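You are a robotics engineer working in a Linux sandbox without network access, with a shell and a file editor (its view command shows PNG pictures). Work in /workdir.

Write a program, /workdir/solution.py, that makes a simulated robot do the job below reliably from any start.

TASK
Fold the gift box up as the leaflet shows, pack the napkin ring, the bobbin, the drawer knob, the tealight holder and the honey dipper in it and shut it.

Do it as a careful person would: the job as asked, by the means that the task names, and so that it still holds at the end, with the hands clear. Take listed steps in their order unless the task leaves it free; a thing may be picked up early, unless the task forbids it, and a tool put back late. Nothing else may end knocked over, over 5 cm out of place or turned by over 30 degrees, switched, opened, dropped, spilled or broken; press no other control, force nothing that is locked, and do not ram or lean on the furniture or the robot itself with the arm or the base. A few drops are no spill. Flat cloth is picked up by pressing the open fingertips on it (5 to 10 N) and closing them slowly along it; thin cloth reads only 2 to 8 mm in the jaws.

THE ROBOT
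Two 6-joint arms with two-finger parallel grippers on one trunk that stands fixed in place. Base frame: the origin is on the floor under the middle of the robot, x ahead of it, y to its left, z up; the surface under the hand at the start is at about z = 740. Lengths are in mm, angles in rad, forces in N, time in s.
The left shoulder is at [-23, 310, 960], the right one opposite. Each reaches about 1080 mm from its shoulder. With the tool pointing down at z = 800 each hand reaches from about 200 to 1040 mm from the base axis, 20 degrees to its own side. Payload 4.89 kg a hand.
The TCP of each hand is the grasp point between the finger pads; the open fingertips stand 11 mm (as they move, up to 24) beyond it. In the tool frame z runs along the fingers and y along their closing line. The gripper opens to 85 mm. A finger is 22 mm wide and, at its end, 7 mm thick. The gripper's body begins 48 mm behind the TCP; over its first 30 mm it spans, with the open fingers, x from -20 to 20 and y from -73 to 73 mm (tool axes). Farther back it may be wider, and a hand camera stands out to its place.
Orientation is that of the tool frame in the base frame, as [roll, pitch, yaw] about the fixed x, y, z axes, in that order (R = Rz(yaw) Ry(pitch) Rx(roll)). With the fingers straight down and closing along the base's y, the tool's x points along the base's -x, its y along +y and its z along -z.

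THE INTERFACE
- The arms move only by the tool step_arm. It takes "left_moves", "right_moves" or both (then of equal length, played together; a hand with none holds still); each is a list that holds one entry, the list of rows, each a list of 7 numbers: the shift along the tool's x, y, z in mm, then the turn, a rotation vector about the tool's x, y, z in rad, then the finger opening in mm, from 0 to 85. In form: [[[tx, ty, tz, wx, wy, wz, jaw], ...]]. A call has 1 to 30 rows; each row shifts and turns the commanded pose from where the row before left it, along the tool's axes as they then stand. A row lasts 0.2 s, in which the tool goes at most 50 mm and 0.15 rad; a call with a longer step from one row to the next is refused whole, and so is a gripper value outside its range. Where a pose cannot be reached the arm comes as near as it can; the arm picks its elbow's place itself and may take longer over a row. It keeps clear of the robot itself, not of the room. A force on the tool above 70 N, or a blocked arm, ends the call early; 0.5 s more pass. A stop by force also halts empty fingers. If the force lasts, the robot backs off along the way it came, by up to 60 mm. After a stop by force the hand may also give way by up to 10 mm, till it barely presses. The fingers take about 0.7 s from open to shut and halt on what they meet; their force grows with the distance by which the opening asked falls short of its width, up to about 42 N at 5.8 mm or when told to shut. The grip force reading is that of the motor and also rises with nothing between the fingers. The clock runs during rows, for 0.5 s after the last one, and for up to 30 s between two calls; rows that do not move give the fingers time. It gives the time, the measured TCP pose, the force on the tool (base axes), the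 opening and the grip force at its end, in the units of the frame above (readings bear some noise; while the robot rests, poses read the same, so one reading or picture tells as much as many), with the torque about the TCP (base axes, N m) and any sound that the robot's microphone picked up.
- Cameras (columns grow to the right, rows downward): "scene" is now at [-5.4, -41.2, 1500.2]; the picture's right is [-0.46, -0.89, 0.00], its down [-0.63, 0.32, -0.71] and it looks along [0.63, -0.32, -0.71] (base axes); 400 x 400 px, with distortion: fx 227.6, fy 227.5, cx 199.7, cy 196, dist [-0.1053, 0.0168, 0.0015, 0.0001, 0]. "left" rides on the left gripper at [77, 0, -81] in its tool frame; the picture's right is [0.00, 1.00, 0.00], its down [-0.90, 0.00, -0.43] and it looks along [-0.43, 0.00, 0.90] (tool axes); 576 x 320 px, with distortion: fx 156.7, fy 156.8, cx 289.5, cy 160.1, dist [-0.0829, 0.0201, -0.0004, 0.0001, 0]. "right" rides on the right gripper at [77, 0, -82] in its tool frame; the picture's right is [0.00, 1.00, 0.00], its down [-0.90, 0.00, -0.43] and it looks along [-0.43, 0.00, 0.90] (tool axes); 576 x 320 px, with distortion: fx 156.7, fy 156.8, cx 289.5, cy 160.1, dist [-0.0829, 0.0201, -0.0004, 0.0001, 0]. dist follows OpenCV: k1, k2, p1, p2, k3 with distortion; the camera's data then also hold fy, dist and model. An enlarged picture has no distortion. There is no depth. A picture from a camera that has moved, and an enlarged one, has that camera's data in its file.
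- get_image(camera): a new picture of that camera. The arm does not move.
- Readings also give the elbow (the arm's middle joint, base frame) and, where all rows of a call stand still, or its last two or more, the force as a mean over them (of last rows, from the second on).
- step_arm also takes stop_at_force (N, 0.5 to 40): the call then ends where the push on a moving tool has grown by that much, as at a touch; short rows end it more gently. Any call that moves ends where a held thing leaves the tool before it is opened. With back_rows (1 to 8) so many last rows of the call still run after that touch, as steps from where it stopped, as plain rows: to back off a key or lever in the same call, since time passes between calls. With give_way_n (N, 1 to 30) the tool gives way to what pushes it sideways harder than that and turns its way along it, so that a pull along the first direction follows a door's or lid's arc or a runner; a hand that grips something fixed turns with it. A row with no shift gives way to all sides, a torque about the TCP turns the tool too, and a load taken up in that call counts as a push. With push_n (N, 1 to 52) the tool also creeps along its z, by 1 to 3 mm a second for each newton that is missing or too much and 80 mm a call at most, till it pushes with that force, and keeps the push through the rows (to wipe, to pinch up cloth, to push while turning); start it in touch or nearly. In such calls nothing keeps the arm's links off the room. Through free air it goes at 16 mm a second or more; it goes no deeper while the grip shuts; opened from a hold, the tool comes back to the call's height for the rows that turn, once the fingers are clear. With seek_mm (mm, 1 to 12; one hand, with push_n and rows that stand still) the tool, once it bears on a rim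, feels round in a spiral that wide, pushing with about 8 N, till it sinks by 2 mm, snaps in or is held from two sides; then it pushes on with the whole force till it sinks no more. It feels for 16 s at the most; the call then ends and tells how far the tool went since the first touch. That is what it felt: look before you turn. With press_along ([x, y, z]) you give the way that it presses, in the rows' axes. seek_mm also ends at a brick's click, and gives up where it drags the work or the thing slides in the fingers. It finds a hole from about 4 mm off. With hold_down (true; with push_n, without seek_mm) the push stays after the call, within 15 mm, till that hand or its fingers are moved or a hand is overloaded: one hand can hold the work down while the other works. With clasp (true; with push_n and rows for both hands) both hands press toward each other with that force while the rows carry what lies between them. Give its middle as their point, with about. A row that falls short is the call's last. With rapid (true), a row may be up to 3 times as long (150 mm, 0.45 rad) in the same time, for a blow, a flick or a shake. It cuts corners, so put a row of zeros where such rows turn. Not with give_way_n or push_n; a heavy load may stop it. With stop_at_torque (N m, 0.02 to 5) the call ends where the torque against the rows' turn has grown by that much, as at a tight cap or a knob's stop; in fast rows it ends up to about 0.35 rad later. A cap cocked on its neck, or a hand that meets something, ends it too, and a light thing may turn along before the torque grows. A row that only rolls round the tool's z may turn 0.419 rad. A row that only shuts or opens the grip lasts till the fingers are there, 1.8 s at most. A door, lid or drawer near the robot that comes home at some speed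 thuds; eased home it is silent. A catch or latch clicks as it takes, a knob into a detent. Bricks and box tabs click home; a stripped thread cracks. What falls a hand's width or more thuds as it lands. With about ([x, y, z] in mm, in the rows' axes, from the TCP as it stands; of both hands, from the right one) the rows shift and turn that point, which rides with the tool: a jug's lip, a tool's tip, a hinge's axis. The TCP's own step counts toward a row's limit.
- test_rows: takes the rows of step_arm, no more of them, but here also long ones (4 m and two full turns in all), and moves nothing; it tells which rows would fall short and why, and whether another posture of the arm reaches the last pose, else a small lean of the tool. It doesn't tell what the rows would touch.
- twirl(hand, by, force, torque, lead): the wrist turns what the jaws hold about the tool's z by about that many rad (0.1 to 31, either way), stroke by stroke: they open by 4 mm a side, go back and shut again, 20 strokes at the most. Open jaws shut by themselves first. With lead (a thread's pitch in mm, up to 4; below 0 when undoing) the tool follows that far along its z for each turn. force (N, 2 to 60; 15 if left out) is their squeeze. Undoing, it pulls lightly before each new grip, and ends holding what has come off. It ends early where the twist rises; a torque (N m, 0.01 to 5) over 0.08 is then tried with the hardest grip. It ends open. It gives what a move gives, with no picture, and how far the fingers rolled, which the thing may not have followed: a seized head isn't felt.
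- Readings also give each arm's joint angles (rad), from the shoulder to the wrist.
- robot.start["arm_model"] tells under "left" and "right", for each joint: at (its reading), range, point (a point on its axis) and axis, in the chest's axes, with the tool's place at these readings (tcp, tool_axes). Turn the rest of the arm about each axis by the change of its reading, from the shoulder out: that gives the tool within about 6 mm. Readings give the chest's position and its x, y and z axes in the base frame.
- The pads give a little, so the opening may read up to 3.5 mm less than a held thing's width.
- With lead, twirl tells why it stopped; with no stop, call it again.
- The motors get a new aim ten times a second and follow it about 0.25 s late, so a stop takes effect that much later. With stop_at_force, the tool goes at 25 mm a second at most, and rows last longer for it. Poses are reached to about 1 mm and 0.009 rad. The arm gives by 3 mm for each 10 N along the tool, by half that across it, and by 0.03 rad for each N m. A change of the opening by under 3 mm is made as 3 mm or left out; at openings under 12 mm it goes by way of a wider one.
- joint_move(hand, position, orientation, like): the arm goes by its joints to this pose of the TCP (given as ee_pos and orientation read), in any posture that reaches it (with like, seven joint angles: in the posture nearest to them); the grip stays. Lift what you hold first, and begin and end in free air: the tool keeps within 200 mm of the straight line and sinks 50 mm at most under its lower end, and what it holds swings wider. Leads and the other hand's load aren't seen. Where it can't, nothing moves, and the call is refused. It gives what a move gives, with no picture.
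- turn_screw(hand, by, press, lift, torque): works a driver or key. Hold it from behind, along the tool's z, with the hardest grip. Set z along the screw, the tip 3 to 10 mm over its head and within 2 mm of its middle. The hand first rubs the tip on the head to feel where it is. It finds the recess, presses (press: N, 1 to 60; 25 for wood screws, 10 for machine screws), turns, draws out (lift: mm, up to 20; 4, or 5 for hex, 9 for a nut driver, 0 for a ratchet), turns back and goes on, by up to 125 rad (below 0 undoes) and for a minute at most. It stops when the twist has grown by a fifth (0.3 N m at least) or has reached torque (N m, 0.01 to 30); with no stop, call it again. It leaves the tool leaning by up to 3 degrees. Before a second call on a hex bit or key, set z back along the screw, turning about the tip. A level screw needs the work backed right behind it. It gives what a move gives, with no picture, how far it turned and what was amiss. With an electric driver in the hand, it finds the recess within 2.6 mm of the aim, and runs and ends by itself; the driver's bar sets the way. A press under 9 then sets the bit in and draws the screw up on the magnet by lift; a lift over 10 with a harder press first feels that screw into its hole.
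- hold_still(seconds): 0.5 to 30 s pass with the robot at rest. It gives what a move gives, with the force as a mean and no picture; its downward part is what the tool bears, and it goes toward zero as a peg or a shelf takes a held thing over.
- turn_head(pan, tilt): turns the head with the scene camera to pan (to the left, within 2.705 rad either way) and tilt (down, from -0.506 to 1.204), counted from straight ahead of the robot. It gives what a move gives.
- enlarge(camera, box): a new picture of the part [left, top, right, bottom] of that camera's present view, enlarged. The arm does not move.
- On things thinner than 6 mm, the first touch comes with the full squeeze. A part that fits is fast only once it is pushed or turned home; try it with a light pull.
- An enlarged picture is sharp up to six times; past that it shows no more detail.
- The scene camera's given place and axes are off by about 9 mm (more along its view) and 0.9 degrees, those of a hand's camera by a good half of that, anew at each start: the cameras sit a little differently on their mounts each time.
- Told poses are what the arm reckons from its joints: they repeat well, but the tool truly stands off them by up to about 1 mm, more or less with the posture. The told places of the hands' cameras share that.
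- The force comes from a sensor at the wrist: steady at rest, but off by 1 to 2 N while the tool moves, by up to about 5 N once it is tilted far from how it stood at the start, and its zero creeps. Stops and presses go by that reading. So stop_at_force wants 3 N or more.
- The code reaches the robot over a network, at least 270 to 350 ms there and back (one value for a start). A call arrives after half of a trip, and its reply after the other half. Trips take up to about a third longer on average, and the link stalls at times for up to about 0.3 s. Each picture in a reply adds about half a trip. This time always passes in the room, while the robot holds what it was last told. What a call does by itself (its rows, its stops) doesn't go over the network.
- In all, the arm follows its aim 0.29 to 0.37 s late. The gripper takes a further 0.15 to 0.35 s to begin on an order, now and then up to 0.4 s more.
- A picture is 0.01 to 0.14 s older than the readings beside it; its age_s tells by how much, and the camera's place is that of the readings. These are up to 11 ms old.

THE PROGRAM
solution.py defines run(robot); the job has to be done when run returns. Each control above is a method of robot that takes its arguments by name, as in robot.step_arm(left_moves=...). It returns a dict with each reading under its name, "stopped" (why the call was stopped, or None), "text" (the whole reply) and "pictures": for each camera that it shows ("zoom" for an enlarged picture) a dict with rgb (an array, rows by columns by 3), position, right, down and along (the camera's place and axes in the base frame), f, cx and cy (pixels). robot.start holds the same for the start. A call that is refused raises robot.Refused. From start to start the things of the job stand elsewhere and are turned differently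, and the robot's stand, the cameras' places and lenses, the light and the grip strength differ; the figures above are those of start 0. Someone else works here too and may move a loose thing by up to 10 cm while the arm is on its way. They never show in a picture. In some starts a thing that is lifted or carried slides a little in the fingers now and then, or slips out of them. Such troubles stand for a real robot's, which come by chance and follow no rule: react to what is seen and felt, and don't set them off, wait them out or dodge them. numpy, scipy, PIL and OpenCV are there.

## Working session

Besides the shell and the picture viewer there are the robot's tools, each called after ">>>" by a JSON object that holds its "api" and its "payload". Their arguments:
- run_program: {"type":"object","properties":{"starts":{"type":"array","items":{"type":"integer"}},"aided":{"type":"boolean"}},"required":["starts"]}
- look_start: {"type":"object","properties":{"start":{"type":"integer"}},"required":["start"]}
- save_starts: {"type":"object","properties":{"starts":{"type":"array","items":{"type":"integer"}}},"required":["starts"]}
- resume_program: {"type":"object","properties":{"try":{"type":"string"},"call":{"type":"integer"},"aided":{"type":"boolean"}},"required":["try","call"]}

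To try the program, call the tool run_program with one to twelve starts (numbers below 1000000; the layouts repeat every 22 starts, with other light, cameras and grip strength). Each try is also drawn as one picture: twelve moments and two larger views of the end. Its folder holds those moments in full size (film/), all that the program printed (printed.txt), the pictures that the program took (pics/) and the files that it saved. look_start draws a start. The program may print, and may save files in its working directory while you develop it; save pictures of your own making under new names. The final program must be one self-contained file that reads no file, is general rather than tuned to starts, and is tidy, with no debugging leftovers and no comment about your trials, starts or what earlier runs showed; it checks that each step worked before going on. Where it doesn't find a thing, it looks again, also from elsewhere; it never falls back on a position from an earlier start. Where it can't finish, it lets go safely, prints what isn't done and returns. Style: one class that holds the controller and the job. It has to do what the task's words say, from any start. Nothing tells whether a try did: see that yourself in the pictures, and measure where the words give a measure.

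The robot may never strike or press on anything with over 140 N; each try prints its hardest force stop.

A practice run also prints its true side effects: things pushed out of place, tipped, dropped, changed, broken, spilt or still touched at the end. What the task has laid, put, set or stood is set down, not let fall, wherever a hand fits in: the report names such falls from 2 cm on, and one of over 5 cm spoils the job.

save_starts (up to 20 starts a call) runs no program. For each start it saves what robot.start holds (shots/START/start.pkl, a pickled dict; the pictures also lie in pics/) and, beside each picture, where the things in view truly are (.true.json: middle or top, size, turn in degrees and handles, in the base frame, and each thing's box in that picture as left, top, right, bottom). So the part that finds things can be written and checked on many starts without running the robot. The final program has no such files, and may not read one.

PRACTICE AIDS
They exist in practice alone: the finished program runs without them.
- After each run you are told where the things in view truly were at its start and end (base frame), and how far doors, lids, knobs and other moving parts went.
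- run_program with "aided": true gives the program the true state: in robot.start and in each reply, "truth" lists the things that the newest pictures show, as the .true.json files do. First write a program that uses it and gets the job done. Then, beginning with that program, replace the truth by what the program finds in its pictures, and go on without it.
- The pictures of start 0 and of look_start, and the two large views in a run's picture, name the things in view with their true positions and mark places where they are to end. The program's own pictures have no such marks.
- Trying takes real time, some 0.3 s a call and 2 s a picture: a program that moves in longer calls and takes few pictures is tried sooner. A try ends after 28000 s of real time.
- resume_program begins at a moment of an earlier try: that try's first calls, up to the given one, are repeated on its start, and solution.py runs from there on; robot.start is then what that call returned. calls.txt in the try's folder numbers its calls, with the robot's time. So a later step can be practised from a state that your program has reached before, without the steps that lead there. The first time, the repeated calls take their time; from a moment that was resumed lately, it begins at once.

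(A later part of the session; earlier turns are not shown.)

```bash
cd /workdir/src; cat b_motion.py
```

```text
class GiftBoxJob:
    """The controller of both arms, what it knows of the table, and the job."""

    def __init__(self, robot):
        self.robot = robot
        self.reading = robot.start
        self.origin, self.axes = TABLE * UP, np.eye(3)
        self.folds = dict.fromkeys(PANELS, 0.0)
        self.aim = {hand: self.base_pose(hand) for hand in HANDS}
        self.holder = None
        self.mounts = {camera: np.zeros(6) for camera in (*HANDS, "scene")}
        self.edge, self.top, self.clutter = None, None, None
        self.things = {}
        self.clicks = 0
        self.settled, self.trusting = None, False
        self.rocked = False    # whether the base may be up in the air, after the lid was held flat
        self.whim, self.dice = 0, np.random.default_rng(0)    # after a failure the choice of postures is varied

    # ----- readings and moves -----

    def to_base(self, pose):
        return self.origin + self.axes @ pose[0], self.axes @ pose[1], pose[2]

    def to_box(self, pose):
        return (pose[0] - self.origin) @ self.axes, self.axes.T @ pose[1], pose[2]

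    def base_pose(self, hand):
        axes = Rotation.from_euler("xyz", self.reading[hand + "_orientation"]).as_matrix()
        return np.array(self.reading[hand + "_ee_pos"]), axes, float(np.clip(self.reading[hand + "_opening"], 0, 85))

    def pose(self, hand):
        return self.to_box(self.base_pose(hand))

    def aimed(self, hand):
        return self.to_box(self.aim[hand])

    def force(self, hand):
        return self.reading[hand + "_wrist_force"] @ self.axes

    def joints(self, hand, poses=None):
        return joints_for(hand, [self.to_base(pose) for pose in poses or [self.pose(hand)]])

    def resync(self, hand):
        self.aim[hand] = (*self.base_pose(hand)[:2], self.aim[hand][2])

    def call(self, control, **arguments):
        reply = getattr(self.robot, control)(**arguments)
        if "left_ee_pos" in reply:
            self.reading = reply
            for hand in HANDS:    # rows are relative, so the aim must follow a hand that is further off than its load explains
                if np.linalg.norm(self.base_pose(hand)[0] - self.aim[hand][0]) > 4 + 0.4 * np.linalg.norm(self.force(hand)):
                    if hand != self.holder and 'push_n' not in arguments and not reply.get('stopped'): self.S('ADRIFT %s %s' % (hand, self.pose(hand)[0] - self.aimed(hand)[0]))
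                    self.resync(hand)
        self.clicks += reply["text"].count("click")
        return reply

    def play(self, paths, **options):
        """Sends one row for each pose of each hand's path; returns why the robot stopped, if it did."""
        length = max(map(len, paths.values()))
        paths = {hand: path + path[-1:] * (length - len(path)) for hand, path in paths.items()}
        if self.holder in paths:
            self.holder = None
        first = 0
        while first < length:
            moves = {}
            for hand, path in paths.items():
                rows = []
                for pose in map(self.to_base, path[first:first + 30]):
                    place, axes, _ = self.aim[hand]
                    twist = Rotation.from_matrix(axes.T @ pose[1]).as_rotvec()
                    rows.append([float(v) for v in (*(pose[0] - place) @ axes, *twist, pose[2])])
                    self.aim[hand] = pose
                moves[hand + "_moves"] = [rows]
            reply = self.call("step_arm", **moves, **options)
            stop = reply["stopped"] or ""
            short = re.search(r"row (\d+): [^;]*; short by ([\d.]+) mm and ([\d.]+) rad", reply["text"])
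            if not stop and not short:
                first += 30
                continue
            for hand in paths:
                self.resync(hand)
            if "passed its limit" in stop or "blocked" in stop:
                raise Trouble("a hand ran into something")
            if short and (float(short[2]) > 15 or float(short[3]) > 0.12):
                raise Trouble("a hand could not reach its place")
            if "left the tool" in stop and not options.get("rapid"):
                first += int(re.search(r"row (\d+)", stop)[1]) - 1
            elif short and "force" not in stop:
                first = 1 + min(range(first + int(short[1]) - 1, min(first + 30, length)),
                                key=lambda k: sum(np.linalg.norm(path[k][0] - self.pose(hand)[0]) for hand, path in paths.items()))
            else:
                return stop
            for hand, path in paths.items():
                lead = between(self.aimed(hand), path[first:first + 1], 12)[:-1]
                if lead:
                    self.play({hand: lead})
        return None

    def stroke(self, hand, *legs, **options):
        """Moves a hand along legs, each the longest row and then the poses to go through."""
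        path = [self.aimed(hand)]
        for step, *poses in legs:
            path += between(path[-1], poses, step)
        return self.play({hand: path[1:]}, **options)

    # ----- keeping clear -----

    def slope(self):
        """The angle at which the open lid stands, seen from the back wall's crease."""
        return self.folds["back wall"] + 0.75 * self.folds["lid"]

    def lid_held_flat(self):
        """The folds while a hand presses the lid to the table, which rocks the base up."""
        return {"base": self.slope(), "back wall": self.slope(), "lid": 0}

    def obstacles(self, *states, without=None):
        """Capsules around the things and along the edges of raised panels, as they stand or in other states of the folds."""
        ends = [np.zeros((2, 3))]
        for state in states or [{}] + [self.lid_held_flat()] * self.rocked:
            frames = panel_frames({**self.folds, **state})
            for name in PANELS:
                corners = outline_of(name, frames)
                if corners[:, 2].max() > 8:
                    corners = corners @ self.axes.T + self.origin
                    ends += list(np.stack([corners, np.roll(corners, 1, 0)], 1))
                    if name == "lid":
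                        ends += [corners[[0, 2]], corners[[1, 3]]]
        capsules = [(edge, 2) for edge in np.unique(np.round(ends), axis=0)]
        capsules += [capsule_of(name, *place) for name, place in self.things.items() if name != without]
        return np.array([c[0] for c in capsules]), np.array([c[1] for c in capsules])

    def room(self, q, ends, obstacles=None):
        """How far each posture stays from joint stops, the arm itself, its stand, the table and what is on it."""
        high = ends[..., 2] - self.origin[2]
        stand = np.maximum(ends[..., 0] - 160, ends[..., 2] - 797) - RADII[:, None]
        table = high if self.edge is None else np.clip(self.edge[1] - 10 - ends @ self.edge[0], high, high + 25)
        rooms = [400 * np.minimum(q - JOINT_LOW, JOINT_HIGH - q).min(1), 100 * q[:, 2] ** 2 - 3,
                 stand[:, 3:].min((1, 2)), (table - RADII[:, None])[:, :FINGERS - 2].min((1, 2)),
                 gaps(ends[:, 6:11], RADII[6:11], ends[:, [0, 1, 3]], RADII[[0, 1, 3]])]
        if self.clutter is not None:
            away = sample(self.clutter, cell_of(np.nan_to_num(ends)).reshape(len(q), -1, 2), 500).reshape(high.shape)
            rooms.append((np.maximum(0.87 * away + 0.5 * np.maximum(high - 30, 0), high - 330) - RADII[:, None]).min((1, 2)))
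        if obstacles is not None:
            rooms.append(gaps(ends[:, 1:], RADII[1:], *obstacles))
        return np.nan_to_num(np.min(rooms, 0), nan=-99)

    def postures(self, hand, poses, obstacles=None):
        """Joint angles, shape and room of an arm for each pose."""
        q = self.joints(hand, poses)
        shapes = arm_shape(hand, q, [pose[2] for pose in poses])[2]
        return q, shapes, self.room(q, shapes, obstacles)

    def workable(self, hand, ways, obstacles=None):
        """For each way (a list of poses) that a hand can follow: its index, shapes, room and the travel to its start."""
        if not ways:
            return []
        found, now = [], self.joints(hand)[0]
        q, shapes, rooms = self.postures(hand, [pose for way in ways for pose in way], obstacles)
        for index, rows in enumerate(np.split(np.arange(len(q)), np.cumsum([len(way) for way in ways])[:-1])):
            if rooms[rows].min() > 0 and np.abs(np.diff(q[rows], axis=0)).max(initial=0) < 2:
                effort = np.abs(q[rows[0]] - now).max() + self.whim * self.dice.random()
                found.append((index, shapes[rows], rooms[rows].min(), effort))
        return found

    def choose(self, ways, costs):
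        """The hand and the way of working alone that leave the most room for the least cost and travel."""
        scores, obstacles = [], self.obstacles()
        for hand in HANDS:
            clear = {index: room for index, _, room, _ in self.workable(hand, [way[:2] for way in ways], obstacles)}
            scores += [(min(room, clear[index], 24) - effort - costs[index], hand, index)
                       for index, _, room, effort in self.workable(hand, ways) if index in clear]
        if not scores:
            raise Trouble("neither hand can work there")
        return max(scores)[1:]

    def is_free(self, courses, standing, jaws, obstacles, margin=34):
        """Whether the hands can follow these courses at the same time while the rest stand as given."""
        length = max(map(len, courses.values()))
        shapes, least = {}, []
        for hand in HANDS:
            q = np.vstack([standing[hand], *courses.get(hand, [])])
            q = np.column_stack([np.interp(np.arange(0, length + 0.1, 1 / 3), range(len(q)), c) for c in q.T])
            shapes[hand] = arm_shape(hand, q, jaws[hand])[2]
            if hand in courses:
                tips = shapes[hand][:, FINGERS:, 0, 2].min(1) - self.origin[2] - 45
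                least.append((np.minimum(self.room(q, shapes[hand], obstacles), tips), min(14, 0.7 * margin)))
        least.append((gaps(shapes["left"], RADII, shapes["right"], RADII), margin))
        return all(room.min() >= min(wanted, room[0] - 2, room[-1] - 2) for room, wanted in least)

    def route(self, hand, standing, goal, jaws, obstacles, margin):
        """A free course for one hand: straight, by way of one other posture, or backing off at both ends."""
        start = standing[hand]
        middle = (start + goal) / 2
        ways = [[start, goal]]
        detours = [np.array([pan, -back, 0.3 * back, -0.7 * back, 0, 0]) for back in (0.2, 0.45, 0.8) for pan in (0, -0.3, -0.7, 0.3)]
        ways += [[start, np.r_[(middle + detour)[:5], blend[5]], goal] for detour in detours for blend in (middle, start, goal)]
        backs = [np.array([pan, -back, 1.6 * back, 0.6 * back, 0, 0]) for back in (0.15, 0.4) for pan in (0, -0.25)] + detours[:4]
        ways += [way for back in backs for way in ([start, goal + back, goal], [start, start + back, goal], [start, start + back, goal + back, goal])]
        for way in ways:
            course = joint_course(hand, way)
            if self.is_free({hand: course}, standing, jaws, obstacles, margin):
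                return course
        return None

    def resting(self, hand):
        """A pose high on the hand's own side, out of the other hand's way."""
        return self.to_box((np.array([400, -560.0 * SIDE[hand], 1130]), tool_axes(-UP, y=Y), self.aim[hand][2]))

    def travel(self, goals):
        """Takes hands through free air to their goal poses, together where they can."""
        if self.holder in goals:
            self.let_go()
        obstacles = self.obstacles()
        jaws = {hand: max(self.aim[hand][2], goals.get(hand, self.aim[hand])[2]) for hand in HANDS}
        start = {hand: self.joints(hand)[0] for hand in HANDS}
        ends = {hand: self.joints(hand, [pose])[0] for hand, pose in goals.items()}
        if any(np.isnan(q).any() for q in ends.values()):
            raise Trouble("a place is out of reach")
        stages = [{hand: joint_course(hand, [start[hand], q]) for hand, q in ends.items()}]
        if not self.is_free(stages[0], start, jaws, obstacles) or self.meet({**start, **ends}, jaws):
            orders = [[(hand, ends[hand]) for hand in order] for order in itertools.permutations(ends)]
            for hand in HANDS:
                if hand != self.holder and OTHER[hand] in ends:
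                    aside = (hand, self.joints(hand, [self.resting(hand)])[0])
                    orders.append([aside, (OTHER[hand], ends[OTHER[hand]])] + [(hand, ends.get(hand))] * (hand in ends))
            for margin, order in itertools.product((34, 12), orders):
                standing, stages = dict(start), []
                for hand, q in order:
                    course = self.route(hand, standing, q, jaws, obstacles, margin)
                    standing[hand] = q
                    if course is None or self.meet(standing, jaws):
                        break
                    stages.append({hand: course})
                else:
                    break
            else:
                raise Trouble("there is no free way for the arms")
        for stage in stages:
            paths = {}
            for hand, course in stage.items():
                tcp, axes, _ = arm_shape(hand, np.vstack([course, course[-1]]))
                paths[hand] = [self.to_box((*pose, goals.get(hand, self.aim[hand])[2])) for pose in zip(tcp, axes)]
            stop = self.play(paths, rapid=True)
            if stop:
                raise Trouble("a move was stopped: " + stop)
            for hand in stage:
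                if np.linalg.norm(self.base_pose(hand)[0] - self.aim[hand][0]) > 2:
                    self.S('TRAVELOFF %s %s' % (hand, self.pose(hand)[0] - self.aimed(hand)[0]))
                    self.resync(hand)

    @staticmethod
    def meet(standing, jaws):
        left, right = (arm_shape(hand, standing[hand], jaws[hand])[2] for hand in HANDS)
        return gaps(left, RADII, right, RADII)[0] < 0

    # ----- one hand holds, the other works -----

    def clear_of(self, pose):
        """The pose lifted clear of the box's walls and, beyond them, of the sloping lid."""
        return hover(pose, 85 + np.clip(contact(pose)[1] - 101.7, 0, 280) * sin(min(self.slope(), 40)))

    def let_go(self):
        """Lifts the hands that are down at the box, the holding one last."""
        for hand in sorted(HANDS, key=lambda hand: hand == self.holder):
            if self.clear_of(self.pose(hand))[0][2] > self.pose(hand)[0][2] + 15:
                self.resync(hand)
                pose = self.aimed(hand)
                self.stroke(hand, (30, with_lid(hover(pose, 85), self.slope()) if hand == self.holder else self.clear_of(pose)))
                self.resync(hand)

    def lower(self, hand, *poses):
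        """Takes a hand down gently through poses in which it should touch nothing."""
        if self.stroke(hand, (5, *poses), stop_at_force=8):
            raise Trouble("something is in a hand's way")

    def press(self, hand, force):
        """Has a hand press down and go on pressing."""
        along = [float(v) for v in -UP @ self.aim[hand][1]]
        for _ in range(3):
            self.play({hand: [self.aimed(hand)] * 4}, push_n=force, hold_down=True, press_along=along)
            self.resync(hand)
            self.holder = hand
            if self.force(hand)[2] > 0.5 * force - 3:
                return
        raise Trouble("the holding hand found nothing to press on")

    def plan(self, ways, costs, spots, sweeps):
        """Chooses a hand, a way for it to work (a list of poses) and a pose for the other hand to hold the box in."""
        best, obstacles = (0, None), self.obstacles(*sweeps)
        holds = [touching(np.array([*spot, CARD]), axes) for spot in spots for axes in HOLDING]
        for hand in HANDS:
            works, other = self.workable(hand, ways), OTHER[hand]
            q, shape, room = self.postures(other, holds)
            _, above, room_above = self.postures(other, [with_lid(hover(pose, 85), self.slope()) for pose in holds])
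            keep = np.flatnonzero(np.minimum(room, room_above) > 0)
            if not works or not len(keep):
                continue
            room = np.min([room[keep], room_above[keep], gaps(shape[keep], RADII + SLACK, *obstacles), gaps(above[keep], RADII, *self.obstacles())], 0)
            effort = np.abs(q[keep] - self.joints(other)).max(1) + self.whim * self.dice.random(len(keep))
            for index, work, work_room, work_effort in works:
                worth = 100 - effort - work_effort - costs[index]
                hopeful = np.flatnonzero((room > 0) & (worth + np.minimum(room, min(work_room, 24)) > best[0] + 0.5))
                if not len(hopeful):
                    continue
                apart = np.minimum(gaps(shape[keep[hopeful], None], RADII + np.maximum(SLACK, 0), work[None], RADII + np.maximum(SLACK, 0)).min(1),
                                   gaps(above[keep[hopeful]], RADII, work[:1], RADII))
                least = np.minimum(np.minimum(room[hopeful], apart - 6), min(work_room, 24))
                score = np.where(least > 0, worth[hopeful] + least, 0)
                if score.max() > best[0]:
                    best = (score.max(), (hand, index, holds[keep[hopeful[score.argmax()]]]))
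                    self.note = least[score.argmax()]
        if best[1] is None:
            raise Trouble("the two hands find no room to work together")
        return best[1]

    def set_up(self, way, options, spots, force, sweeps=(), cost=lambda option: 0):
        """Puts one hand down on the box and the other at the start of way(option); returns that hand and option."""
        ways = [way(option) for option in options]
        hand, index, hold = self.plan(ways, [cost(option) for option in options], spots, sweeps)
        self.travel({hand: ways[index][0], OTHER[hand]: with_lid(hover(hold, 85), self.slope())})
        self.check_place()
        self.rocked = spots is LID_SPOTS
        self.lower(OTHER[hand], *[with_lid(shifted(hold, 5 * UP), angle) for angle in np.linspace(self.slope(), 0, 4)])
        self.press(OTHER[hand], force)
        self.S('held')
        return hand, options[index]
```

```bash
cd /workdir/src; cat c_fold.py
```

```text
    # ----- folding -----

    def prise(self, hand, crease, width, axes, push):
        """Lifts a flat panel by friction on its edge, so that it stays a little way up; returns its crease as felt."""
        point, out, _ = crease
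        at = functools.partial(beside, crease, axes)
        self.stroke(hand, (40, at(width + 7, 12)), (8, at(width + 7, 3)))
        on_table = self.overhang(point + width * out) < -5 and self.stroke(hand, (1.5, at(width + 7, -7)), stop_at_force=3)
        floor = self.pose(hand)[0][2] - TIP - point[2] - 1.2 if on_table else -0.8
        self.S('floor %.1f' % floor)
        for _ in range(4):
            short = push / 3
            self.stroke(hand, (10, at(width + 6, floor)), (4, at(width - short, floor)))
            short += np.clip((push - self.force(hand) @ out) / 1.7, -5, 8)
            self.stroke(hand, (3, at(width - short, floor)))
            self.S('push')
            if self.force(hand) @ out < 0.25 * push:    # it is up already and has given way
                return crease
            error = (self.pose(hand)[0] - crease[0]) @ out - 9 - width
            crease, short = (crease[0] + error * out, out, UP), short + error
            at = functools.partial(beside, crease, axes)
            self.stroke(hand, (20, *[at((width - short) * cos(a), floor + (width - 0.7 * short) * sin(a))
                                     for a in (4, 10, 17, 25, 34, 45)]))
            self.S('t45')
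            lifted = self.force(hand) @ out > 0.25 * push
            self.stroke(hand, (12, at(0.75 * width, 0.6 * width), at(width + 4, 0.3 * width), at(width + 4, 1)))
            self.S('rest')
            if lifted:
                return crease
        raise Trouble("a panel could not be lifted off the table")

    def overhang(self, point):
        """How far a place stands out over the table's front edge."""
        normal, offset = self.edge
        return offset - normal @ (self.origin + self.axes @ point)

    def fold_panel(self, name, top, dwell):
        """Raises a side, a wing or the flap and folds it over to the angle top, from where it springs back."""
        width, push, spots = (48.1, 23, BASE_SPOTS) if "side" in name else (40.3, 28, LID_SPOTS)
        radius, sweeps = width - 11, [{**self.lid_held_flat(), name: angle} for angle in (self.folds[name], 90, 140)]
        creases = [crease_of(name, along=along) for along in (0, -35, 35)]
        hanging = [crease for crease in creases if self.overhang(crease[0] + width * crease[1]) > 22]
        if hanging:
            def from_below(option):
                crease, axes = option
                start = touching(crease[0] + crease[1] * (width + 16) - 14 * UP, axes, UP - crease[1])
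                return [self.clear_of(start), start, *pushing(crease, radius, (60, top - 15), axes)]
            options = [(crease, leaning(heading_of(crease[1]) + swing, 35, spin))
                       for crease, swing, spin in itertools.product(hanging, (0, 30, -30), (180, 0, 90, -90))]
            hand, (crease, axes) = self.set_up(from_below, options, spots, 45, sweeps)
            start = from_below((crease, axes))[1]
            legs = [(35, start), (10, shifted(start, -24 * crease[1])), (8, *pushing(crease, radius, range(0, 90, 11), axes))]
        else:
            def from_above(option):
                start = beside(*option, width + 7, 0)
                return [self.clear_of(start), start, *pushing(option[0], radius, (90, top), option[1])]
            options = [(crease, tool_axes(-UP, x=way * crease[1])) for crease in creases for way in (1, -1)]
            hand, (crease, axes) = self.set_up(from_above, options, spots, 48, sweeps)
            if self.folds[name] < 30:
                crease = self.prise(hand, crease, width * cos(self.folds[name]), axes, push)
            at = functools.partial(beside, crease, axes)
            legs = [(30, at(width + 4, 1)), (6, *[at(width * cos(a) - 5, width * (sin(a) - 0.3)) for a in (19, 28, 37, 46, 55)]),
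                    (8, at(0.3 * width, 0.85 * radius))]
        self.stroke(hand, *legs, (8, *pushing(crease, radius, [*range(90, top, 11), top], axes)))
        self.S('top')
        if dwell:
            self.call("hold_still", seconds=dwell)
        back = pushing(crease, radius, range(top - 20, 50, -20), axes)
        self.stroke(hand, (16, *back), (30, hover(back[-1], 90)))
        self.S('back')
        self.inspect({name: 0.53 * top, **{ear: -42 for ear in PANELS if PANELS[ear][0] == name}}, crease_of(name)[0][1])

    def press_base(self):
        """Brings the base back to the table when it has stayed rocked up."""
        options = list(itertools.product(range(0, 360, 30), (0, 15, 30), (0, 90, -90, 180)))
        ends = [touching(np.array([0, 20, 12]), leaning(*angles)) for angles in options]
        hand, index = self.choose([[hover(end, 190), end] for end in ends], [tilt / 5 for _, tilt, _ in options])
        self.travel({hand: hover(ends[index], 190), OTHER[hand]: self.resting(OTHER[hand])})
        self.stroke(hand, (30, hover(ends[index], 85)))
        self.lower(hand, ends[index])
        self.S('base pressed')
        self.stroke(hand, (30, hover(ends[index], 190)))

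    def fold_ear(self, name, top):
        """Leans the side out so that its ear swings clear of the card below, creases the ear and sets the side square."""
        point, out, _ = crease_of(name)
        corner, inward = np.sign(point) * [96.5, 98, 0], -np.sign(point) * X
        first = int(min(self.folds[name], 0)) - 20

        def swung(option, angle):
            normal = cos(angle) * inward - sin(angle) * out
            lean, high = np.interp(angle, [0, 100, 150], [12, 20, 0]), np.interp(angle, [0, 120], [8, 18])
            slant = turn(Y, -option[1] * np.interp(angle, [100, 150], [1, 0.5]))
            axes = slant @ tool_axes(sin(lean) * normal - cos(lean) * UP, x=option[0] * inward)
            return pushing((corner + high * UP, out, inward), 42, [angle], axes)[0]

        def poses(option):
            axes = turn(Y, -option[1] / 2) @ tool_axes(-UP, x=option[0] * inward)
            inside = touching(corner - 70 * out + 22 * inward + 30 * UP + option[1] / 8 * X, axes, -inward)
            return [hover(inside), inside, *[swung(option, a) for a in (first, 45, 90, 130, top)]]
        spots = [(x, -np.sign(point[1]) * y) for x in (-40, 0, 40) for y in (0, 35, 70)]
        options = list(itertools.product((1, -1), (0, 12, 22)))    # which way round, and the slant toward the robot
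        hand, way = self.set_up(poses, options, spots, 35, [{}, {name: 90}, {name: 140}], lambda option: option[1] / 2.5)
        inside, outside = poses(way)[1:3]
        self.stroke(hand, (30, inside), (7, shifted(inside, -26 * inward)), (20, inside), (45, hover(inside), hover(outside)),
                    (12, outside), (14, *[swung(way, a) for a in (*range(first + 15, top, 18), top)]))
        self.S('top')
        back = [swung(way, a) for a in np.linspace(top - 20, 0.55 * top - 25, 4)]
        away = touching(corner - 28 * out - 20 * inward + 34 * UP, inside[1], inward)
        self.stroke(hand, (20, *back), (45, hover(back[-1]), hover(away)), (35, away), (7, shifted(away, 20.5 * inward)),
                    (20, away), (45, hover(away)))
        self.S('off')
        self.inspect({name: 0.55 * top, PANELS[name][0]: 90}, 0)

    def fold_front_wall(self):
        """Stands the front wall up, rolls its inner wall down over the ears and clicks its tabs home."""
        crease, flat = crease_of("front wall"), self.folds["wall top"] < 25

        def poses(option):
            axes = tool_axes(-UP, x=option[0] * Y)
            raising = [beside(crease, axes, *place) for place in ((108, 75), (108, 0), (0, 85), (-40, 35), (50, 115))]
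            rolling = [astride(crease, option[1], *place, 40, 85) for place in ((52, 80), (48, 30), (34, 23))]
            turning = between(raising[-1], rolling[:1], 100)[2::3]
            return (raising + turning) * flat + rolling + [rolled(crease, option[1], 70), nipping(crease, option[1], 11, 18, -19)]
        hand, (first, way) = self.set_up(poses, list(itertools.product((1, -1), repeat=2)), REAR_SPOTS, 42)
        if flat:
            crease = self.raise_front_wall(hand, crease, tool_axes(-UP, x=first * Y))
        if crease and self.roll_inner_wall(hand, crease, way):
            self.folds.update({"front wall": 90, "wall top": 90, "inner wall": 90, "right front ear": 90, "left front ear": 90})
        self.inspect({"front wall": self.folds["front wall"]}, 0)

    def raise_front_wall(self, hand, crease, axes):
        """Lifts the front wall by the inner wall's edge, stands it up and bends its top over; returns its crease as felt if that worked."""
        point, out, _ = crease
        if self.folds["front wall"] < 20:
            point = self.prise(hand, (point + 50 * out, out, UP), 51, axes, 21)[0] - 50 * out
        at = functools.partial(beside, (point, out), axes)
        by_edge = [at(95 * cos(a), 95 * sin(a) - np.interp(a, [5, 30, 60], [9, 10, 14])) for a in (5, 8, 11, *range(15, 56, 5))]
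        by_face = [at(radius * cos(a), radius * sin(a)) for a, radius in ((58, 85), (68, 86), (78, 87), (88, 88))]
        self.stroke(hand, (8, *by_edge), (10, *by_face)); self.S('up')
        self.stroke(hand, (5, *[at(2 - 41 * sin(a), 47.8 + 41 * cos(a)) for a in (15, 30, 45, 60, 73, 85)])); self.S('over')
        for back in (3.5, 7, 1):    # the ears must lie flat against the wall, or the inner wall lands on them
            self.stroke(hand, (2, at(back - 41, 51.4))); self.S('back')
            down = [at(back - 22 - radius * sin(a), 47.8 + radius * cos(a)) for a, radius in ((95, 20), (110, 21), (125, 22), (140, 23))]
            self.stroke(hand, (3, *down), stop_at_force=26)
            bent = self.pose(hand)[0][2] < 45 + TIP
            if bent:
                self.S('down')
                self.call("hold_still", seconds=4)
                break
            self.S('stopped')
        self.stroke(hand, (14, at(-40, 50), at(-20, 70), at(10, 90), at(50, 115))); self.S('off')
        self.folds.update({"front wall": 52, "wall top": 57 if bent else 24, "inner wall": 28})
        return (point - out, out, UP) if bent else None

    def roll_inner_wall(self, hand, crease, way):
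        """Takes the front wall between the fingers and rolls the inner wall down; returns whether its tabs clicked home."""
        at, nip = functools.partial(astride, crease, way), functools.partial(nipping, crease, way)
        clicks = self.clicks
        self.stroke(hand, (25, at(52, 80, 40, 85), at(48, 30, 40, 85)),
                    (8, *[at(*place, 40, 85) for place in ((34, 23), (24, 26), (12, 33), (1, 38))]),
                    (4, at(1, 42, 40, 72), at(1, 42, 40, 60), at(1, 40, 40, 55)))
        self.S('on')
        self.stroke(hand, (4, *[rolled(crease, way, a) for a in range(70, 151, 8)]))
        self.S('rolled')
        self.call("hold_still", seconds=2)
        nips = [nip(inside, 18, -15) for inside in (22, 18, 14, 11)]
        self.stroke(hand, (4, *nips, *[(*nips[-1][:2], 0)] * 3)); self.S('nipped')
        for high, lean in itertools.product((22.5, 22.5, 18, 18), (-4, -19)):    # rocking walks the tabs over the base into their slots
            if self.clicks - clicks < 2:
                self.stroke(hand, (1.5, *[(*nip(7.5, high + 0.15 * lean, lean)[:2], 0)] * 2)); self.S('rock %d' % lean)
        wide = (*nip(8, 20, 0)[:2], 30)
        if self.clicks == clicks:
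            self.stroke(hand, (5, *[rolled(crease, way, a) for a in range(150, 69, -16)], at(1, 42, 40, 85)),
                        (12, at(24, 26, 40, 85), at(48, 30, 40, 85), at(52, 80, 40, 85)))
            self.folds["inner wall"] = 50
            return False
        top = touching(crease[0] + [0, 4.2, 48.5], wide[1])
        self.stroke(hand, (4, *[(*self.aimed(hand)[:2], 30)] * 3, wide)); self.S('open')
        self.stroke(hand, (25, hover(wide, 66), *[hover(top, 66)] * 4), (8, shifted(top, 4 * UP)), (2, shifted(top, -11 * UP)))
        self.S('pressed')
        self.stroke(hand, (15, hover(top, 90)))
        self.S('off')
        return True

    def raise_lid(self, top, dwell):
        """Takes the lid by a wing and stands it up, which creases the back wall, and eases it back to where it rests."""
        def pinch(option, angle, jaw, back=0):
            name, way, along, slant, swivel = option
            side, begun = np.sign(PANELS[name][1][0]), min(1, abs(angle - first) / 35)
            bent = self.folds["lid"] + begun * (6 - self.folds["lid"])
            rotation, shift = panel_frames({name: max(self.folds[name], 45), "back wall": angle - bent, "lid": bent})[name]
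            axes = rotation @ turn(UP, side * (slant + swivel * begun)) @ tool_axes(-side * X, y=way * UP)
            return rotation @ [side * 117, along, CARD / 2] + shift - (8 + back) * axes[:, 2], axes, jaw

        def poses(option):
            return [pinch(option, first, wide, 60), *[pinch(option, a, 30) for a in np.linspace(first, top, 6)], pinch(option, 46, wide, 60)]
        first, flat = self.folds["back wall"] + self.folds["lid"], self.folds["left lid wing"] < 60
        wide = 80 if flat else 30
        wings = [name for name in ("right lid wing", "left lid wing")
                 if self.folds[name] > 60 or first > 10 or self.overhang(crease_of(name)[0] + 40 * crease_of(name)[1]) > 28]
        options = list(itertools.product(wings, (1, -1), (225, 285), (-10, 0, 15, 30, 45), (0, 28)))
        sweeps = [{}] + [{"back wall": 0.85 * angle, "lid": 0.15 * angle} for angle in np.linspace(40, top + 10, 7)]
        hand, option = self.set_up(poses, options, FRONT_SPOTS, 25, sweeps, lambda option: abs(option[3]) / 15 + option[4] / 6)
        self.S('option %s' % (option,))
        at = functools.partial(pinch, option)
        self.stroke(hand, (20, *[at(first, jaw, -0.3 * min(jaw, 60) * flat) for jaw in np.linspace(wide, 0, 7)], at(first, 0))); self.S('pinched')
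        self.stroke(hand, (30, *[at(a, 0) for a in (first + 4, *np.arange(first + 10, top - 6, 8), top - 6, top)])); self.S('up!')
        self.call("hold_still", seconds=dwell)
        self.stroke(hand, (30, *[at(a, 0) for a in range(top - 8, 45, -8)], at(46, wide), at(46, wide), at(46, wide, 60))); self.S('off')
        self.folds[option[0]] = max(self.folds[option[0]], 22)
        self.inspect({"back wall": 33}, 100)

    def shut_lid(self):
        """One hand brings the lid over and backs the box; the other tucks the flap in and presses the lid home."""
        def behind(option, angle, radius):
            spin, swing = option
            tilt, steep = np.interp(angle, [60, 130], [45, 30]), max(angle, 45)
            across = upward(180 - tilt)
            axes = turn(across, swing) @ leaning(90, tilt, spin)
            point = crease_of("back wall")[0] + 47.9 * upward(min(angle, 90)) + 193 * upward(angle) + 1.5 * upward(angle - 90)
            thick = 7 * np.clip(0.5 + 3 * across @ upward(steep + 90), 0, 1)
            return point - (193 - radius) * upward(steep) - (40 + thick) * across - tip_length(80) * axes[:, 2], axes, 80

        def upward(angle):
            return cos(angle) * Y + sin(angle) * UP

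        def tucking(axes, lid, angle, further=0):
            return shifted(pushing(crease_of("lid flap", {"back wall": 90, "lid": lid}), 100 - lid, [angle], axes)[0], further * Y)

        def backing(axes):
            return touching(np.array([0, -104, 40]), axes, Y)

        def pressing(axes, y, z):
            return touching(np.array([0, y, z]), axes)
        self.let_go()
        backs = list(itertools.product((90, -90), (0, 20, -20, 35, -35)))
        fronts = [turn(Y, swing) @ leaning(270, 30, spin) for spin, swing in itertools.product((0, 180), (0, 20, -20, 35, -35))]
        back_ways = [[shifted(behind(option, 24, 165), 60 * Y + 90 * UP), shifted(behind(option, 24, 165), 60 * Y),
                      *[behind(option, *step) for step in ((24, 165), (60, 165), (105, 165), (108, 65), (164, 69))]] for option in backs]
        front_ways = [[hover(backing(axes), 90), backing(axes), tucking(axes, 70, 50), pressing(axes, -75, 50)] for axes in fronts]
        scores = []
        for hand in HANDS:
            for a, b in itertools.product(self.workable(hand, back_ways), self.workable(OTHER[hand], front_ways)):
                room = min(a[2], b[2], gaps(a[1][:, None], RADII, b[1][None], RADII).min())
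                swing = abs(backs[a[0]][1]) + 100 * abs(fronts[b[0]][0, 2])
                scores += [(min(room, 24) - 0.2 * swing - a[3] - b[3], hand, a[0], b[0])] * int(room > 0)
        if not scores:
            raise Trouble("the two hands find no room to shut the lid")
        _, hand, back, front = max(scores)
        self.S('shut %s' % ((hand, backs[back], front, max(scores)[0]),))
        self.travel({hand: back_ways[back][0], OTHER[hand]: front_ways[front][0]})
        self.check_place()
        other, axes, at = OTHER[hand], fronts[front], functools.partial(behind, backs[back])
        self.stroke(other, (30, backing(axes)))
        self.stroke(hand, (25, *back_ways[back][1:3], *[at(a, 165) for a in range(33, 106, 9)]),
                    (14, *[at(*step) for step in ((108, 65), (117, 65), (126, 65), (135, 66), (145, 67), (155, 68), (161, 69))]))
        self.folds.update({"back wall": 84, "lid": 60})
        before = shifted(tucking(axes, 70, 20), 18 * UP - 22 * Y)
        self.stroke(other, (20, shifted(backing(axes), -35 * Y), before))
        for further in (7, 10, 13):    # the box and both hands give a little as the flap is pushed in
            self.stroke(hand, (6, at(161, 69)))
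            self.S('over')
            self.stroke(other, (15, *[tucking(axes, 70, a) for a in (20, 50)]),
                        (6, *[tucking(axes, 70, a, further * (a - 50) / 56) for a in (65, 80, 92, 100, 106)]))
            self.S('tucked')
            lids = (72, 74, 76, 78, 80, 82, 83, 85, 87, 87)    # the finger eases off only once the flap's edge is well inside
            self.play({hand: [at(93 + lid, 69) for lid in lids],
                       other: [tucking(axes, min(lid, 81), 106, np.interp(lid, [83, 87], [further, -1])) for lid in lids]})
            self.S('in %.1f' % (self.pose(hand)[0][2] - at(180, 69)[0][2]))
            self.stroke(other, (8, shifted(self.aimed(other), -24 * Y)), (25, pressing(axes, -130, 100), pressing(axes, -72, 100)))
            self.S('left')
            self.stroke(other, (5, pressing(axes, -72, 49)), stop_at_force=18)
            self.S('home')
            if contact(self.pose(other))[2] + self.force(other)[2] / 4 < 52.8:    # a flap that lies on the wall holds the lid higher
                break
            self.stroke(other, (20, pressing(axes, -72, 150), before))
        else:
            raise Trouble("the flap does not go in behind the front wall")
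        self.play({h: between(self.aimed(h), [shifted(self.aimed(h), 60 * UP)], 12) for h in HANDS})
        self.S('up')
        self.folds["back wall"] = 88
        self.inspect({"lid": 92, "lid flap": 86}, 0, X - 0.8 * UP)
```

```bash
cd /workdir/src; cat d_move.py e_job.py
```

```text
    # ----- moving the things and the blank -----

    def thing(self, name):
        """A thing's centre and heading in the box's frame."""
        centre, heading = self.things[name]
        return (centre - self.origin) @ self.axes, heading - heading_of(self.axes[:, 0])

    def grips(self, name, floor):
        """Poses for taking a thing, each with its cost and the heading that the closing fingers give to the thing."""
        (length, width, *_), (centre, lying) = THINGS[name], self.thing(name)
        grips, long = [], length > width
        twists = [twist for twist in (20, -20, 40, -40) if long and self.gap_to_others(name, centre, lying + twist) > 0]
        for heading, tilt, way, twist in itertools.product(range(0, 360, 20), (0, 15, 25, 35, 45, 58), (1, -1), (0, *twists)):
            axes = leaning(heading, tilt, 90 - 90 * way)
            if long:
                axes = tool_axes(axes[:, 2], x=way * level(lying + twist))
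            if abs(axes[2, 1]) < 0.13 and (tilt or (heading == 0 if long else way > 0)):
                jaw = min(85, width + 24 + 0.9 * abs(twist))
                tip, aim = floor + 3 + 11 * abs(axes[2, 0]) + jaw / 2 * abs(axes[2, 1]), floor + (10 if long else 15)
                place = centre + (aim - 13) * UP + axes[:, 2] * ((tip - aim) / axes[2, 2] - TIP)
                cost = tilt / 6 + 10 * (tilt > 45) + 30 * abs(axes[2, 1]) + abs(twist) / 3
                grips += [((place + slide * level(lying), axes, jaw), cost + abs(slide) / 3, lying + twist) for slide in (0, 25, -25)[:1 + 2 * long]]
        return grips

    def plan_carry(self, name, places):
        """A hand with the poses in which it takes a thing and sets it down at one of the places (centre, headings, cost)."""
        (centre, lying), width, obstacles = self.thing(name), THINGS[name][1], self.obstacles(without=name)
        floor = CARD * (sample(distance_from(footprint(self.folds, self.origin, self.axes)), cell_of(self.things[name][0][None, None]))[0, 0] < 30)
        grips = self.grips(name, floor)
        ways, choices = [[hover(grip[0], 85), grip[0]] for grip in grips], []
        for hand in HANDS:
            scores = [(min(room, 12) - grips[k][1] - 0.5 * effort, hand, k) for k, _, room, effort in self.workable(hand, ways, obstacles)]
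            choices += sorted(scores)[-30:]
        for _, hand, k in sorted(choices, reverse=True):
            take, _, heading = grips[k]
            slide = (contact(take) - centre) @ level(lying) * (heading != lying)
            offset = take[0] - centre + slide * (level(heading) - level(lying))
            options = [(place, turn(UP, angle - heading), cost) for place, angles, cost in places for angle in angles]
            sets = [(place - floor * UP + rotation @ offset, rotation @ take[1], width + 7) for place, rotation, _ in options]
            start = self.joints(hand, [take])[0]
            found = [(min(room, 10) - options[j][2] - 0.7 * np.abs(self.joints(hand, [sets[j]])[0] - start).max(), j)
                     for j, _, room, _ in self.workable(hand, [[hover(pose, 85), pose] for pose in sets], obstacles)]
            if found:
                j = max(found)[1]
                return hand, take, sets[j], heading_of(options[j][1] @ level(heading)), options[j][0]
        raise Trouble(f"no hand can take the {name} to its place")

    def take_up(self, name, places):
        """Finds a thing from close by and lifts it; returns the plan for carrying it to one of the places."""
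        sure = self.is_inside(name)
        for _ in range(5):
            hand, take, *plan = self.plan_carry(name, places())
            self.travel({hand: hover(take, 85), OTHER[hand]: self.resting(OTHER[hand])})
            before, moved = self.things[name][0], self.refind(name, [self.look(hand)]) if not sure else 0
            self.S('refind %s %.1f %s' % (name, moved, self.note))
            if moved == np.inf:    # the fingers may have hidden it
                self.find_things([name])
                sure = np.linalg.norm(self.things[name][0] - before) < 6
            if moved > 4:
                continue
            shut = (*take[:2], 0)
            self.stroke(hand, (25, hover(take, 60 if self.is_inside(name) else 40)))
            if not self.stroke(hand, (5, take), stop_at_force=6):
                self.stroke(hand, (5, shut, shut), (8, shifted(shut, 16 * UP)), (25, hover(shut, 85)))
                self.S('lifted')
                if self.is_holding(hand):
                    return hand, take, *plan
            self.let_go()
            self.find_things([name])
            sure = self.is_inside(name)
        raise Trouble(f"the {name} could not be taken up")

    def is_holding(self, hand):
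        return self.aim[hand][2] == 0 and self.reading[hand + "_opening"] > 5

    def set_down(self, hand, pose):
        """Lowers what a hand holds until it stands, and lets go of it."""
        if not self.stroke(hand, (5, shifted((*pose[:2], 0), 14 * UP)), stop_at_force=7):
            self.stroke(hand, (3, shifted((*pose[:2], 0), -4 * UP)), stop_at_force=3)
        self.S('down')
        here = (*self.pose(hand)[:2], min(85, self.reading[hand + "_opening"] + 12))
        self.stroke(hand, (5, here, here, here), (10, shifted(here, 30 * UP)), (30, hover(here, 85)), (30, (*hover(here, 85)[:2], 85)))

    def carry(self, name, places):
        """Takes a thing to one of the places, and sees where it has come to lie."""
        self.let_go()
        hand, take, put, heading, place = self.take_up(name, places)
        del self.things[name]
        try:
            self.travel({hand: hover((*put[:2], 0), 85)})
        except Trouble:
            put = shifted(self.pose(hand), (take[0] - self.pose(hand)[0]) * UP)
            place = put[0] * [1, 1, 0] + 13 * UP
        held = self.is_holding(hand)
        if held:
            self.set_down(hand, put)
        self.things[name] = self.origin + self.axes @ place, heading + heading_of(self.axes[:, 0])
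        if not held or self.refind(name, [self.peer() if self.is_inside(name) else self.look(hand)]) == np.inf:
            self.find_things([name])
        self.S('set %s %s' % (name, self.thing(name)[0] - place))

    def peer(self):
        """A close view down into the box, which also gives the box's place afresh."""
        view = self.view_of(np.zeros(3), 235, wide=Y)
        if view is None or not self.fit_box([view]):
            self.inspect()
        return view or self.look("scene")

    def is_inside(self, name):
        return self.folds["front wall"] > 80 and np.abs(self.thing(name)[0][:2]).max() < 97

    def gap_to_others(self, name, centre, heading):
        """How far a thing at this place in the box's frame would stay from the other things."""
        ends, radius = capsule_of(name, centre, heading)
        others = [capsule_of(other, *self.thing(other)) for other in self.things if other != name]
        return gaps(ends[None], np.array([radius]), np.array([c[0] for c in others]), np.array([c[1] for c in others]))

    def least_of(self, field, name, centre, heading):
        """The least value of a map of distances under a thing at this place in the box's frame."""
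        ends, radius = capsule_of(name, centre, heading)
        return sample(field, cell_of(np.linspace(*ends, 3) @ self.axes.T + self.origin)[None]).min() - radius

    def free_places(self, name, apart, near):
        """Places for a thing on the bare table, well apart from the box and the other things, the nearest to near first."""
        found, inland = [], distance_from(~self.top)
        for dx, dy in sorted(itertools.product(range(-400, 401, 25), repeat=2), key=np.linalg.norm):
            place = np.array([near[0] + dx, near[1] + dy, 13])
            angles = [a for a in self.thing(name)[1] + np.arange(0, 360, 45) if self.least_of(apart, name, place, a) > 52
                      and self.least_of(inland, name, place, a) > 25 and self.gap_to_others(name, place, a) > 30]
            reach = min(np.linalg.norm(self.origin + self.axes @ place - shoulder(hand)) for hand in HANDS)
            if angles and reach < 1040:
                found.append((place, angles, np.hypot(dx, dy) / 40 + max(0, reach - 880) / 20))
            if len(found) == 30:
                break
        return found

    def clear_way(self, moves=()):
        """Takes the things away from where the box will lie after these moves, and from its way there."""
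        now = footprint(self.folds, self.origin, self.axes)
        shapes = [footprint(self.folds, *place) for move in moves for place in move[2][1:]] or [now]
        apart = np.minimum(distance_from(shapes[-1]), distance_from(np.max(shapes, 0)) + 20)
        for kind, amount, ((origin, axes), *_) in moves:
            if kind == "swing":
                finger = origin + axes @ (self.swing_point(amount[0]) + 23 * X)
                apart = np.minimum(apart, np.linalg.norm(GRID - finger[:2], axis=-1).astype(np.float32))
        for _ in range(10):
            gap, name = min([(self.least_of(apart, name, *self.thing(name)), name) for name in self.things if not self.is_inside(name)], default=(99, ""))
            if gap > 36:
                return
            self.carry(name, lambda: self.free_places(name, np.minimum(apart, distance_from(now) + 20), self.thing(name)[0]))
        raise Trouble("the things could not be moved out of the way")

    def workplace(self):
        """The place for the box's base: where both hands reach it, with its left panels over the table's edge."""
        normal, offset = self.edge
        return (offset + 88) * normal - (135 + 140 * normal[1]) * np.cross(UP, normal) + self.origin[2] * UP

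    def swing_point(self, pivot):
        """The point of the blank's right edge that, when pushed, turns it about the pivot."""
        name = "right side" if pivot > 0 else "right lid wing"
        flat, raised = SWINGS[pivot]
        return np.array([*(flat if self.folds[name] < 8 else raised), 0])

    def misplacement(self, origin, axes):
        """For the blank at this place: how far it has to go inward, along the table's edge and round; 0 where it is near enough."""
        normal, goal = self.edge[0], self.workplace()
        skew = wrapped(heading_of(normal) - heading_of(axes[:, 0]))
        skew *= abs(skew) > 2.4 and self.folds["back wall"] < 10
        inward = (goal - origin - (286 * (skew < 0) - 100 * (skew > 0)) * axes[:, 1]) @ normal
        slide = (goal - origin) @ np.cross(UP, normal)
        return inward * (abs(inward) > (20 if skew else 7)), (slide - 12 * np.sign(slide)) * (abs(slide) > 27), skew

    def moves_from(self, origin, axes):
        """The drags and swings that the blank has room for at this place.

        Each is its kind, a shift or a turn about a pivot, and the blank's places on the way.
        """
        normal, offset = self.edge
        inward, slide, skew = self.misplacement(origin, axes)
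        shifts = {(inward, slide), (inward, 0), (0, slide), (inward / 2, 0), (-35, 0), (0, 60), (0, -60)} - {(0, 0)}
        shifts = [a * normal + b * np.cross(UP, normal) for a, b in shifts]
        moves = [("drag", shift, [(origin + k * shift, axes) for k in (0, 0.3, 0.6, 1)]) for shift in shifts]
        for angle, pivot in itertools.product(np.clip(skew, -24, 24) * np.array([1, 0.5]), SWINGS):
            finger = origin + axes @ (self.swing_point(pivot) + 23 * X)
            if pivot * skew < 0 and sample(self.clutter, cell_of(finger)[None, None]) > 38:
                turned = [turn(UP, k * angle) @ axes for k in (0, 0.3, 0.6, 1)]
                moves.append(("swing", (pivot, angle), [(origin + pivot * (axes - new)[:, 1], new) for new in turned]))

        def allowed(places):
            overlap = [(footprint(self.folds, *place) * (self.clutter < 12)).sum() for place in places]
            return max(overlap) <= overlap[0] + 15 and (places[-1][0] + 75 * places[-1][1][:, 1]) @ normal - offset > 58
        return [move for move in moves if allowed(move[2])]

    def blank_moves(self):
        """A short series of moves that brings the blank square to the workplace, or as near as can be."""
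        def end_of(moves):
            return moves[-1][2][-1] if moves else (self.origin, self.axes)

        def to_go(moves):
            inward, slide, skew = self.misplacement(*end_of(moves))
            return np.sqrt(np.hypot(inward, slide) / 60) + np.sqrt(abs(skew) / 10)
        waiting, tried = [[]], []
        while waiting and len(tried) < 40 and (not tried or to_go(tried[-1])):
            waiting.sort(key=lambda moves: 0.7 * len(moves) + to_go(moves))
            tried.append(waiting.pop(0))
            waiting += [tried[-1] + [move] for move in self.moves_from(*end_of(tried[-1]))]
        return min(tried, key=lambda moves: 0.1 * len(moves) + to_go(moves))

    def work_alone(self, ways, costs):
        """Takes a hand to the start of one of the ways; returns the hand and that way."""
        hand, index = self.choose(ways, costs)
        self.travel({hand: ways[index][0], OTHER[hand]: self.resting(OTHER[hand])})
        self.check_place()
        return hand, ways[index]

    def drag_blank(self, shift):
        """Presses a finger on the base and drags the blank; the finger slides on by about a quarter."""
        shift = shift @ self.axes * min(1, 260 / np.linalg.norm(shift))
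        options = list(itertools.product((0, -60, 60), (0, -50, 50), range(0, 360, 30), (0, 20, 35), (0, 180)))
        starts = [touching(np.array([x, y, 8]) - 0.12 * unit(shift) * min(np.linalg.norm(shift), 100), leaning(*angles)) for x, y, *angles in options]
        ways = [[hover(start, 80), start, shifted(start, 1.24 * shift), hover(shifted(start, 1.24 * shift), 80)] for start in starts]
        hand, way = self.work_alone(ways, [tilt / 6 + np.hypot(x, y) / 10 for x, y, _, tilt, _ in options])
        self.lower(hand, way[1])
        self.press(hand, 12)
        along = [float(v) for v in -UP @ self.aim[hand][1]]
        self.stroke(hand, (10, shifted(self.aimed(hand), way[2][0] - way[1][0])), push_n=12, press_along=along)
        self.resync(hand)
        self.stroke(hand, (25, hover(self.aimed(hand), 80)))
        self.origin = self.origin + self.axes @ shift

    def swing_blank(self, pivot, angle):
        """Pushes one end of the blank sideways by its edge, so that it turns about a point near the other end."""
        edge, centre = self.swing_point(pivot), pivot * Y

        def at(axes, turned, gap, height):
            rotation = turn(UP, turned)
            place, axes, _ = touching(centre + rotation @ (edge + gap * X - centre), rotation @ axes, -rotation[:, 0])
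            return hover((place - 20 * UP, axes, 0), height)
        turns = [turn(X, lean) @ tool_axes(-UP, x=way * X) for lean in (0, 20, -20) for way in (1, -1)]
        ways = [[at(axes, 0, 12, 80), at(axes, 0, 12, 4), at(axes, angle, 0, 4), at(axes, angle, 10, 80)] for axes in turns]
        hand, way = self.work_alone(ways, [20 * abs(axes[1, 2]) for axes in turns])
        axes = way[0][1]
        self.lower(hand, way[1])
        self.stroke(hand, (1.5, at(axes, 0, 12, -6)), stop_at_force=3)
        floor = self.pose(hand)[0][2] - at(axes, 0, 12, 0)[0][2] + 0.4
        self.stroke(hand, (8, at(axes, 0, 10, floor), *[at(axes, a, 0, floor) for a in np.linspace(0, angle, 6)], at(axes, angle, 8, 6)), (30, way[3]))
        self.origin, self.axes = self.origin + self.axes @ (centre - turn(UP, angle) @ centre), turn(UP, angle) @ self.axes

    def place_blank(self):
        """Clears the things out of the way and brings the blank to where both hands can work on it."""
        for _ in range(10):
            moves = self.blank_moves()
            self.S('moves %s' % [m[:2] for m in moves])
            self.clear_way(moves)
            if not moves:
                break
            kind, amount, _ = moves[0]
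            self.drag_blank(amount) if kind == "drag" else self.swing_blank(*amount)
            self.inspect()
        self.settled = self.corners()

    def is_packed(self, name, centre, heading, margin=0):
        ends, radius = capsule_of(name, centre, heading)
        return (np.abs(ends[:, :2] - [0, 4]) + radius + margin < [85, 84]).all()

    def pack(self, name):
        """Sets a thing down in the box, clear of the others and of where the wings and the flap will come down."""
        def places():
            found, waiting = [], [other for other in THINGS if other != name and not (other in self.things and self.is_inside(other))]
            for x, y in itertools.product(np.arange(-66, 67, 6), repeat=2):
                place = np.array([x, y, CARD + 13])
                angles = [a for a in range(0, 360, 30) if self.is_packed(name, place, a, 4) and self.gap_to_others(name, place, a) > 3]
                crowding = [(THINGS[name][1] + THINGS[other][1]) / 2 + 12 - np.linalg.norm(place[:2] - SLOTS[other]) for other in waiting]
                if angles:
                    found.append((place, angles, np.linalg.norm(place[:2] - SLOTS[name]) / 2 + np.maximum(crowding, 0).sum()))
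            return sorted(found, key=lambda place: place[2])[:50]
        if name not in self.things:
            self.find_things([name])
        if not self.is_packed(name, *self.thing(name)):
            try:
                self.plan_carry(name, places())
            except Trouble:
                apart = distance_from(footprint(self.folds, self.origin, self.axes))
                self.carry(name, lambda: self.free_places(name, apart, (0, -190)))
            self.carry(name, places)
        return self.is_packed(name, *self.thing(name))

    # ----- the job -----

    def find_all(self):
        self.survey()
        return True

    def fold(self, name):
        """Makes one of the folds, unless it is made; returns whether the panel stands as it should."""
        top, dwell, least = FOLDS[name]
        angle = self.slope if name == "back wall" else lambda: self.folds[name]
        if angle() < least:
            if self.settled is None or self.shift_from(self.settled) > 25:
                self.place_blank()
            self.clear_way()
            if name == "front wall":
                self.fold_front_wall()
            elif name == "back wall":
                self.raise_lid(top, dwell)
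            elif "ear" in name:
                self.fold_ear(name, top)
            else:
                self.fold_panel(name, top, dwell)
        return angle() >= least

    def shut(self):
        """Shuts the box once all the things are seen in it; returns whether it is shut."""
        if self.folds["lid"] < 30:
            view = self.peer()
            for name in THINGS:
                if name not in self.things or self.refind(name, [view]) == np.inf:
                    self.find_things([name])
            if not all([self.pack(name) for name in THINGS]):
                return False
            self.inspect()
            if not self.fold("back wall"):
                return False
        if self.folds["back wall"] + self.folds["lid"] < 174:
            self.clear_way()
            self.shut_lid()
        return self.folds["back wall"] + self.folds["lid"] >= 174

    def release(self):
        """Sets down what a hand holds, opens the fingers that are on the card and lifts both hands off the box."""
        for hand in HANDS:
            self.resync(hand)
            if self.is_holding(hand):
                self.stroke(hand, (5, shifted(self.aimed(hand), (20 - self.pose(hand)[0][2]) * UP)), stop_at_force=4)
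            if self.reading[hand + "_opening"] > 1.5:
                self.play({hand: [(*self.aimed(hand)[:2], min(85, self.reading[hand + "_opening"] + 45))] * 5})
        self.let_go()

    def achieve(self, step, panel=None):
        """Repeats a step until it has worked; after trouble it lets go and looks at the box and the panel afresh."""
        trouble = None
        for tries in range(7):
            try:
                if trouble:
                    self.release()
                if trouble and self.edge:
                    before = self.corners()
                    self.inspect({panel: self.folds[panel]} if panel else {}, crease_of(panel)[0][1] if panel else 0)
                    self.trusting = isinstance(trouble, Astray) and self.shift_from(before) < 4
                    if tries in (2, 4) and not self.trusting:
                        self.place_blank()
                trouble, self.whim = None, 2.5 * tries
                if step():
                    return True
                self.S('NOT YET')
            except (Trouble, ValueError, self.robot.Refused) as error:
                trouble = error
                print(f"Trying again: {error}.")
        return False

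    def steps(self):
        """What has to be done, in its order: a description, the step, and the panel that it moves."""
        steps = [("find the blank and the things", self.find_all, None)]
        steps += [(f"fold the {name}", functools.partial(self.fold, name), name) for name in (*FOLDS, "back wall")]
        steps += [(f"pack the {name}", functools.partial(self.pack, name), None) for name in THINGS]
        return steps + [("shut the lid", self.shut, "lid")]

    def run(self):
        steps = self.steps()
        while steps and self.achieve(*steps[0][1:]):
            steps.pop(0)
        try:
            self.release()
            self.travel({hand: self.resting(hand) for hand in HANDS})
        except (Trouble, self.robot.Refused) as error:
            print(f"The hands stay where they are: {error}.")
        print("Not done: " + "; ".join(step[0] for step in steps) if steps else "The box is folded, packed and shut.")
```

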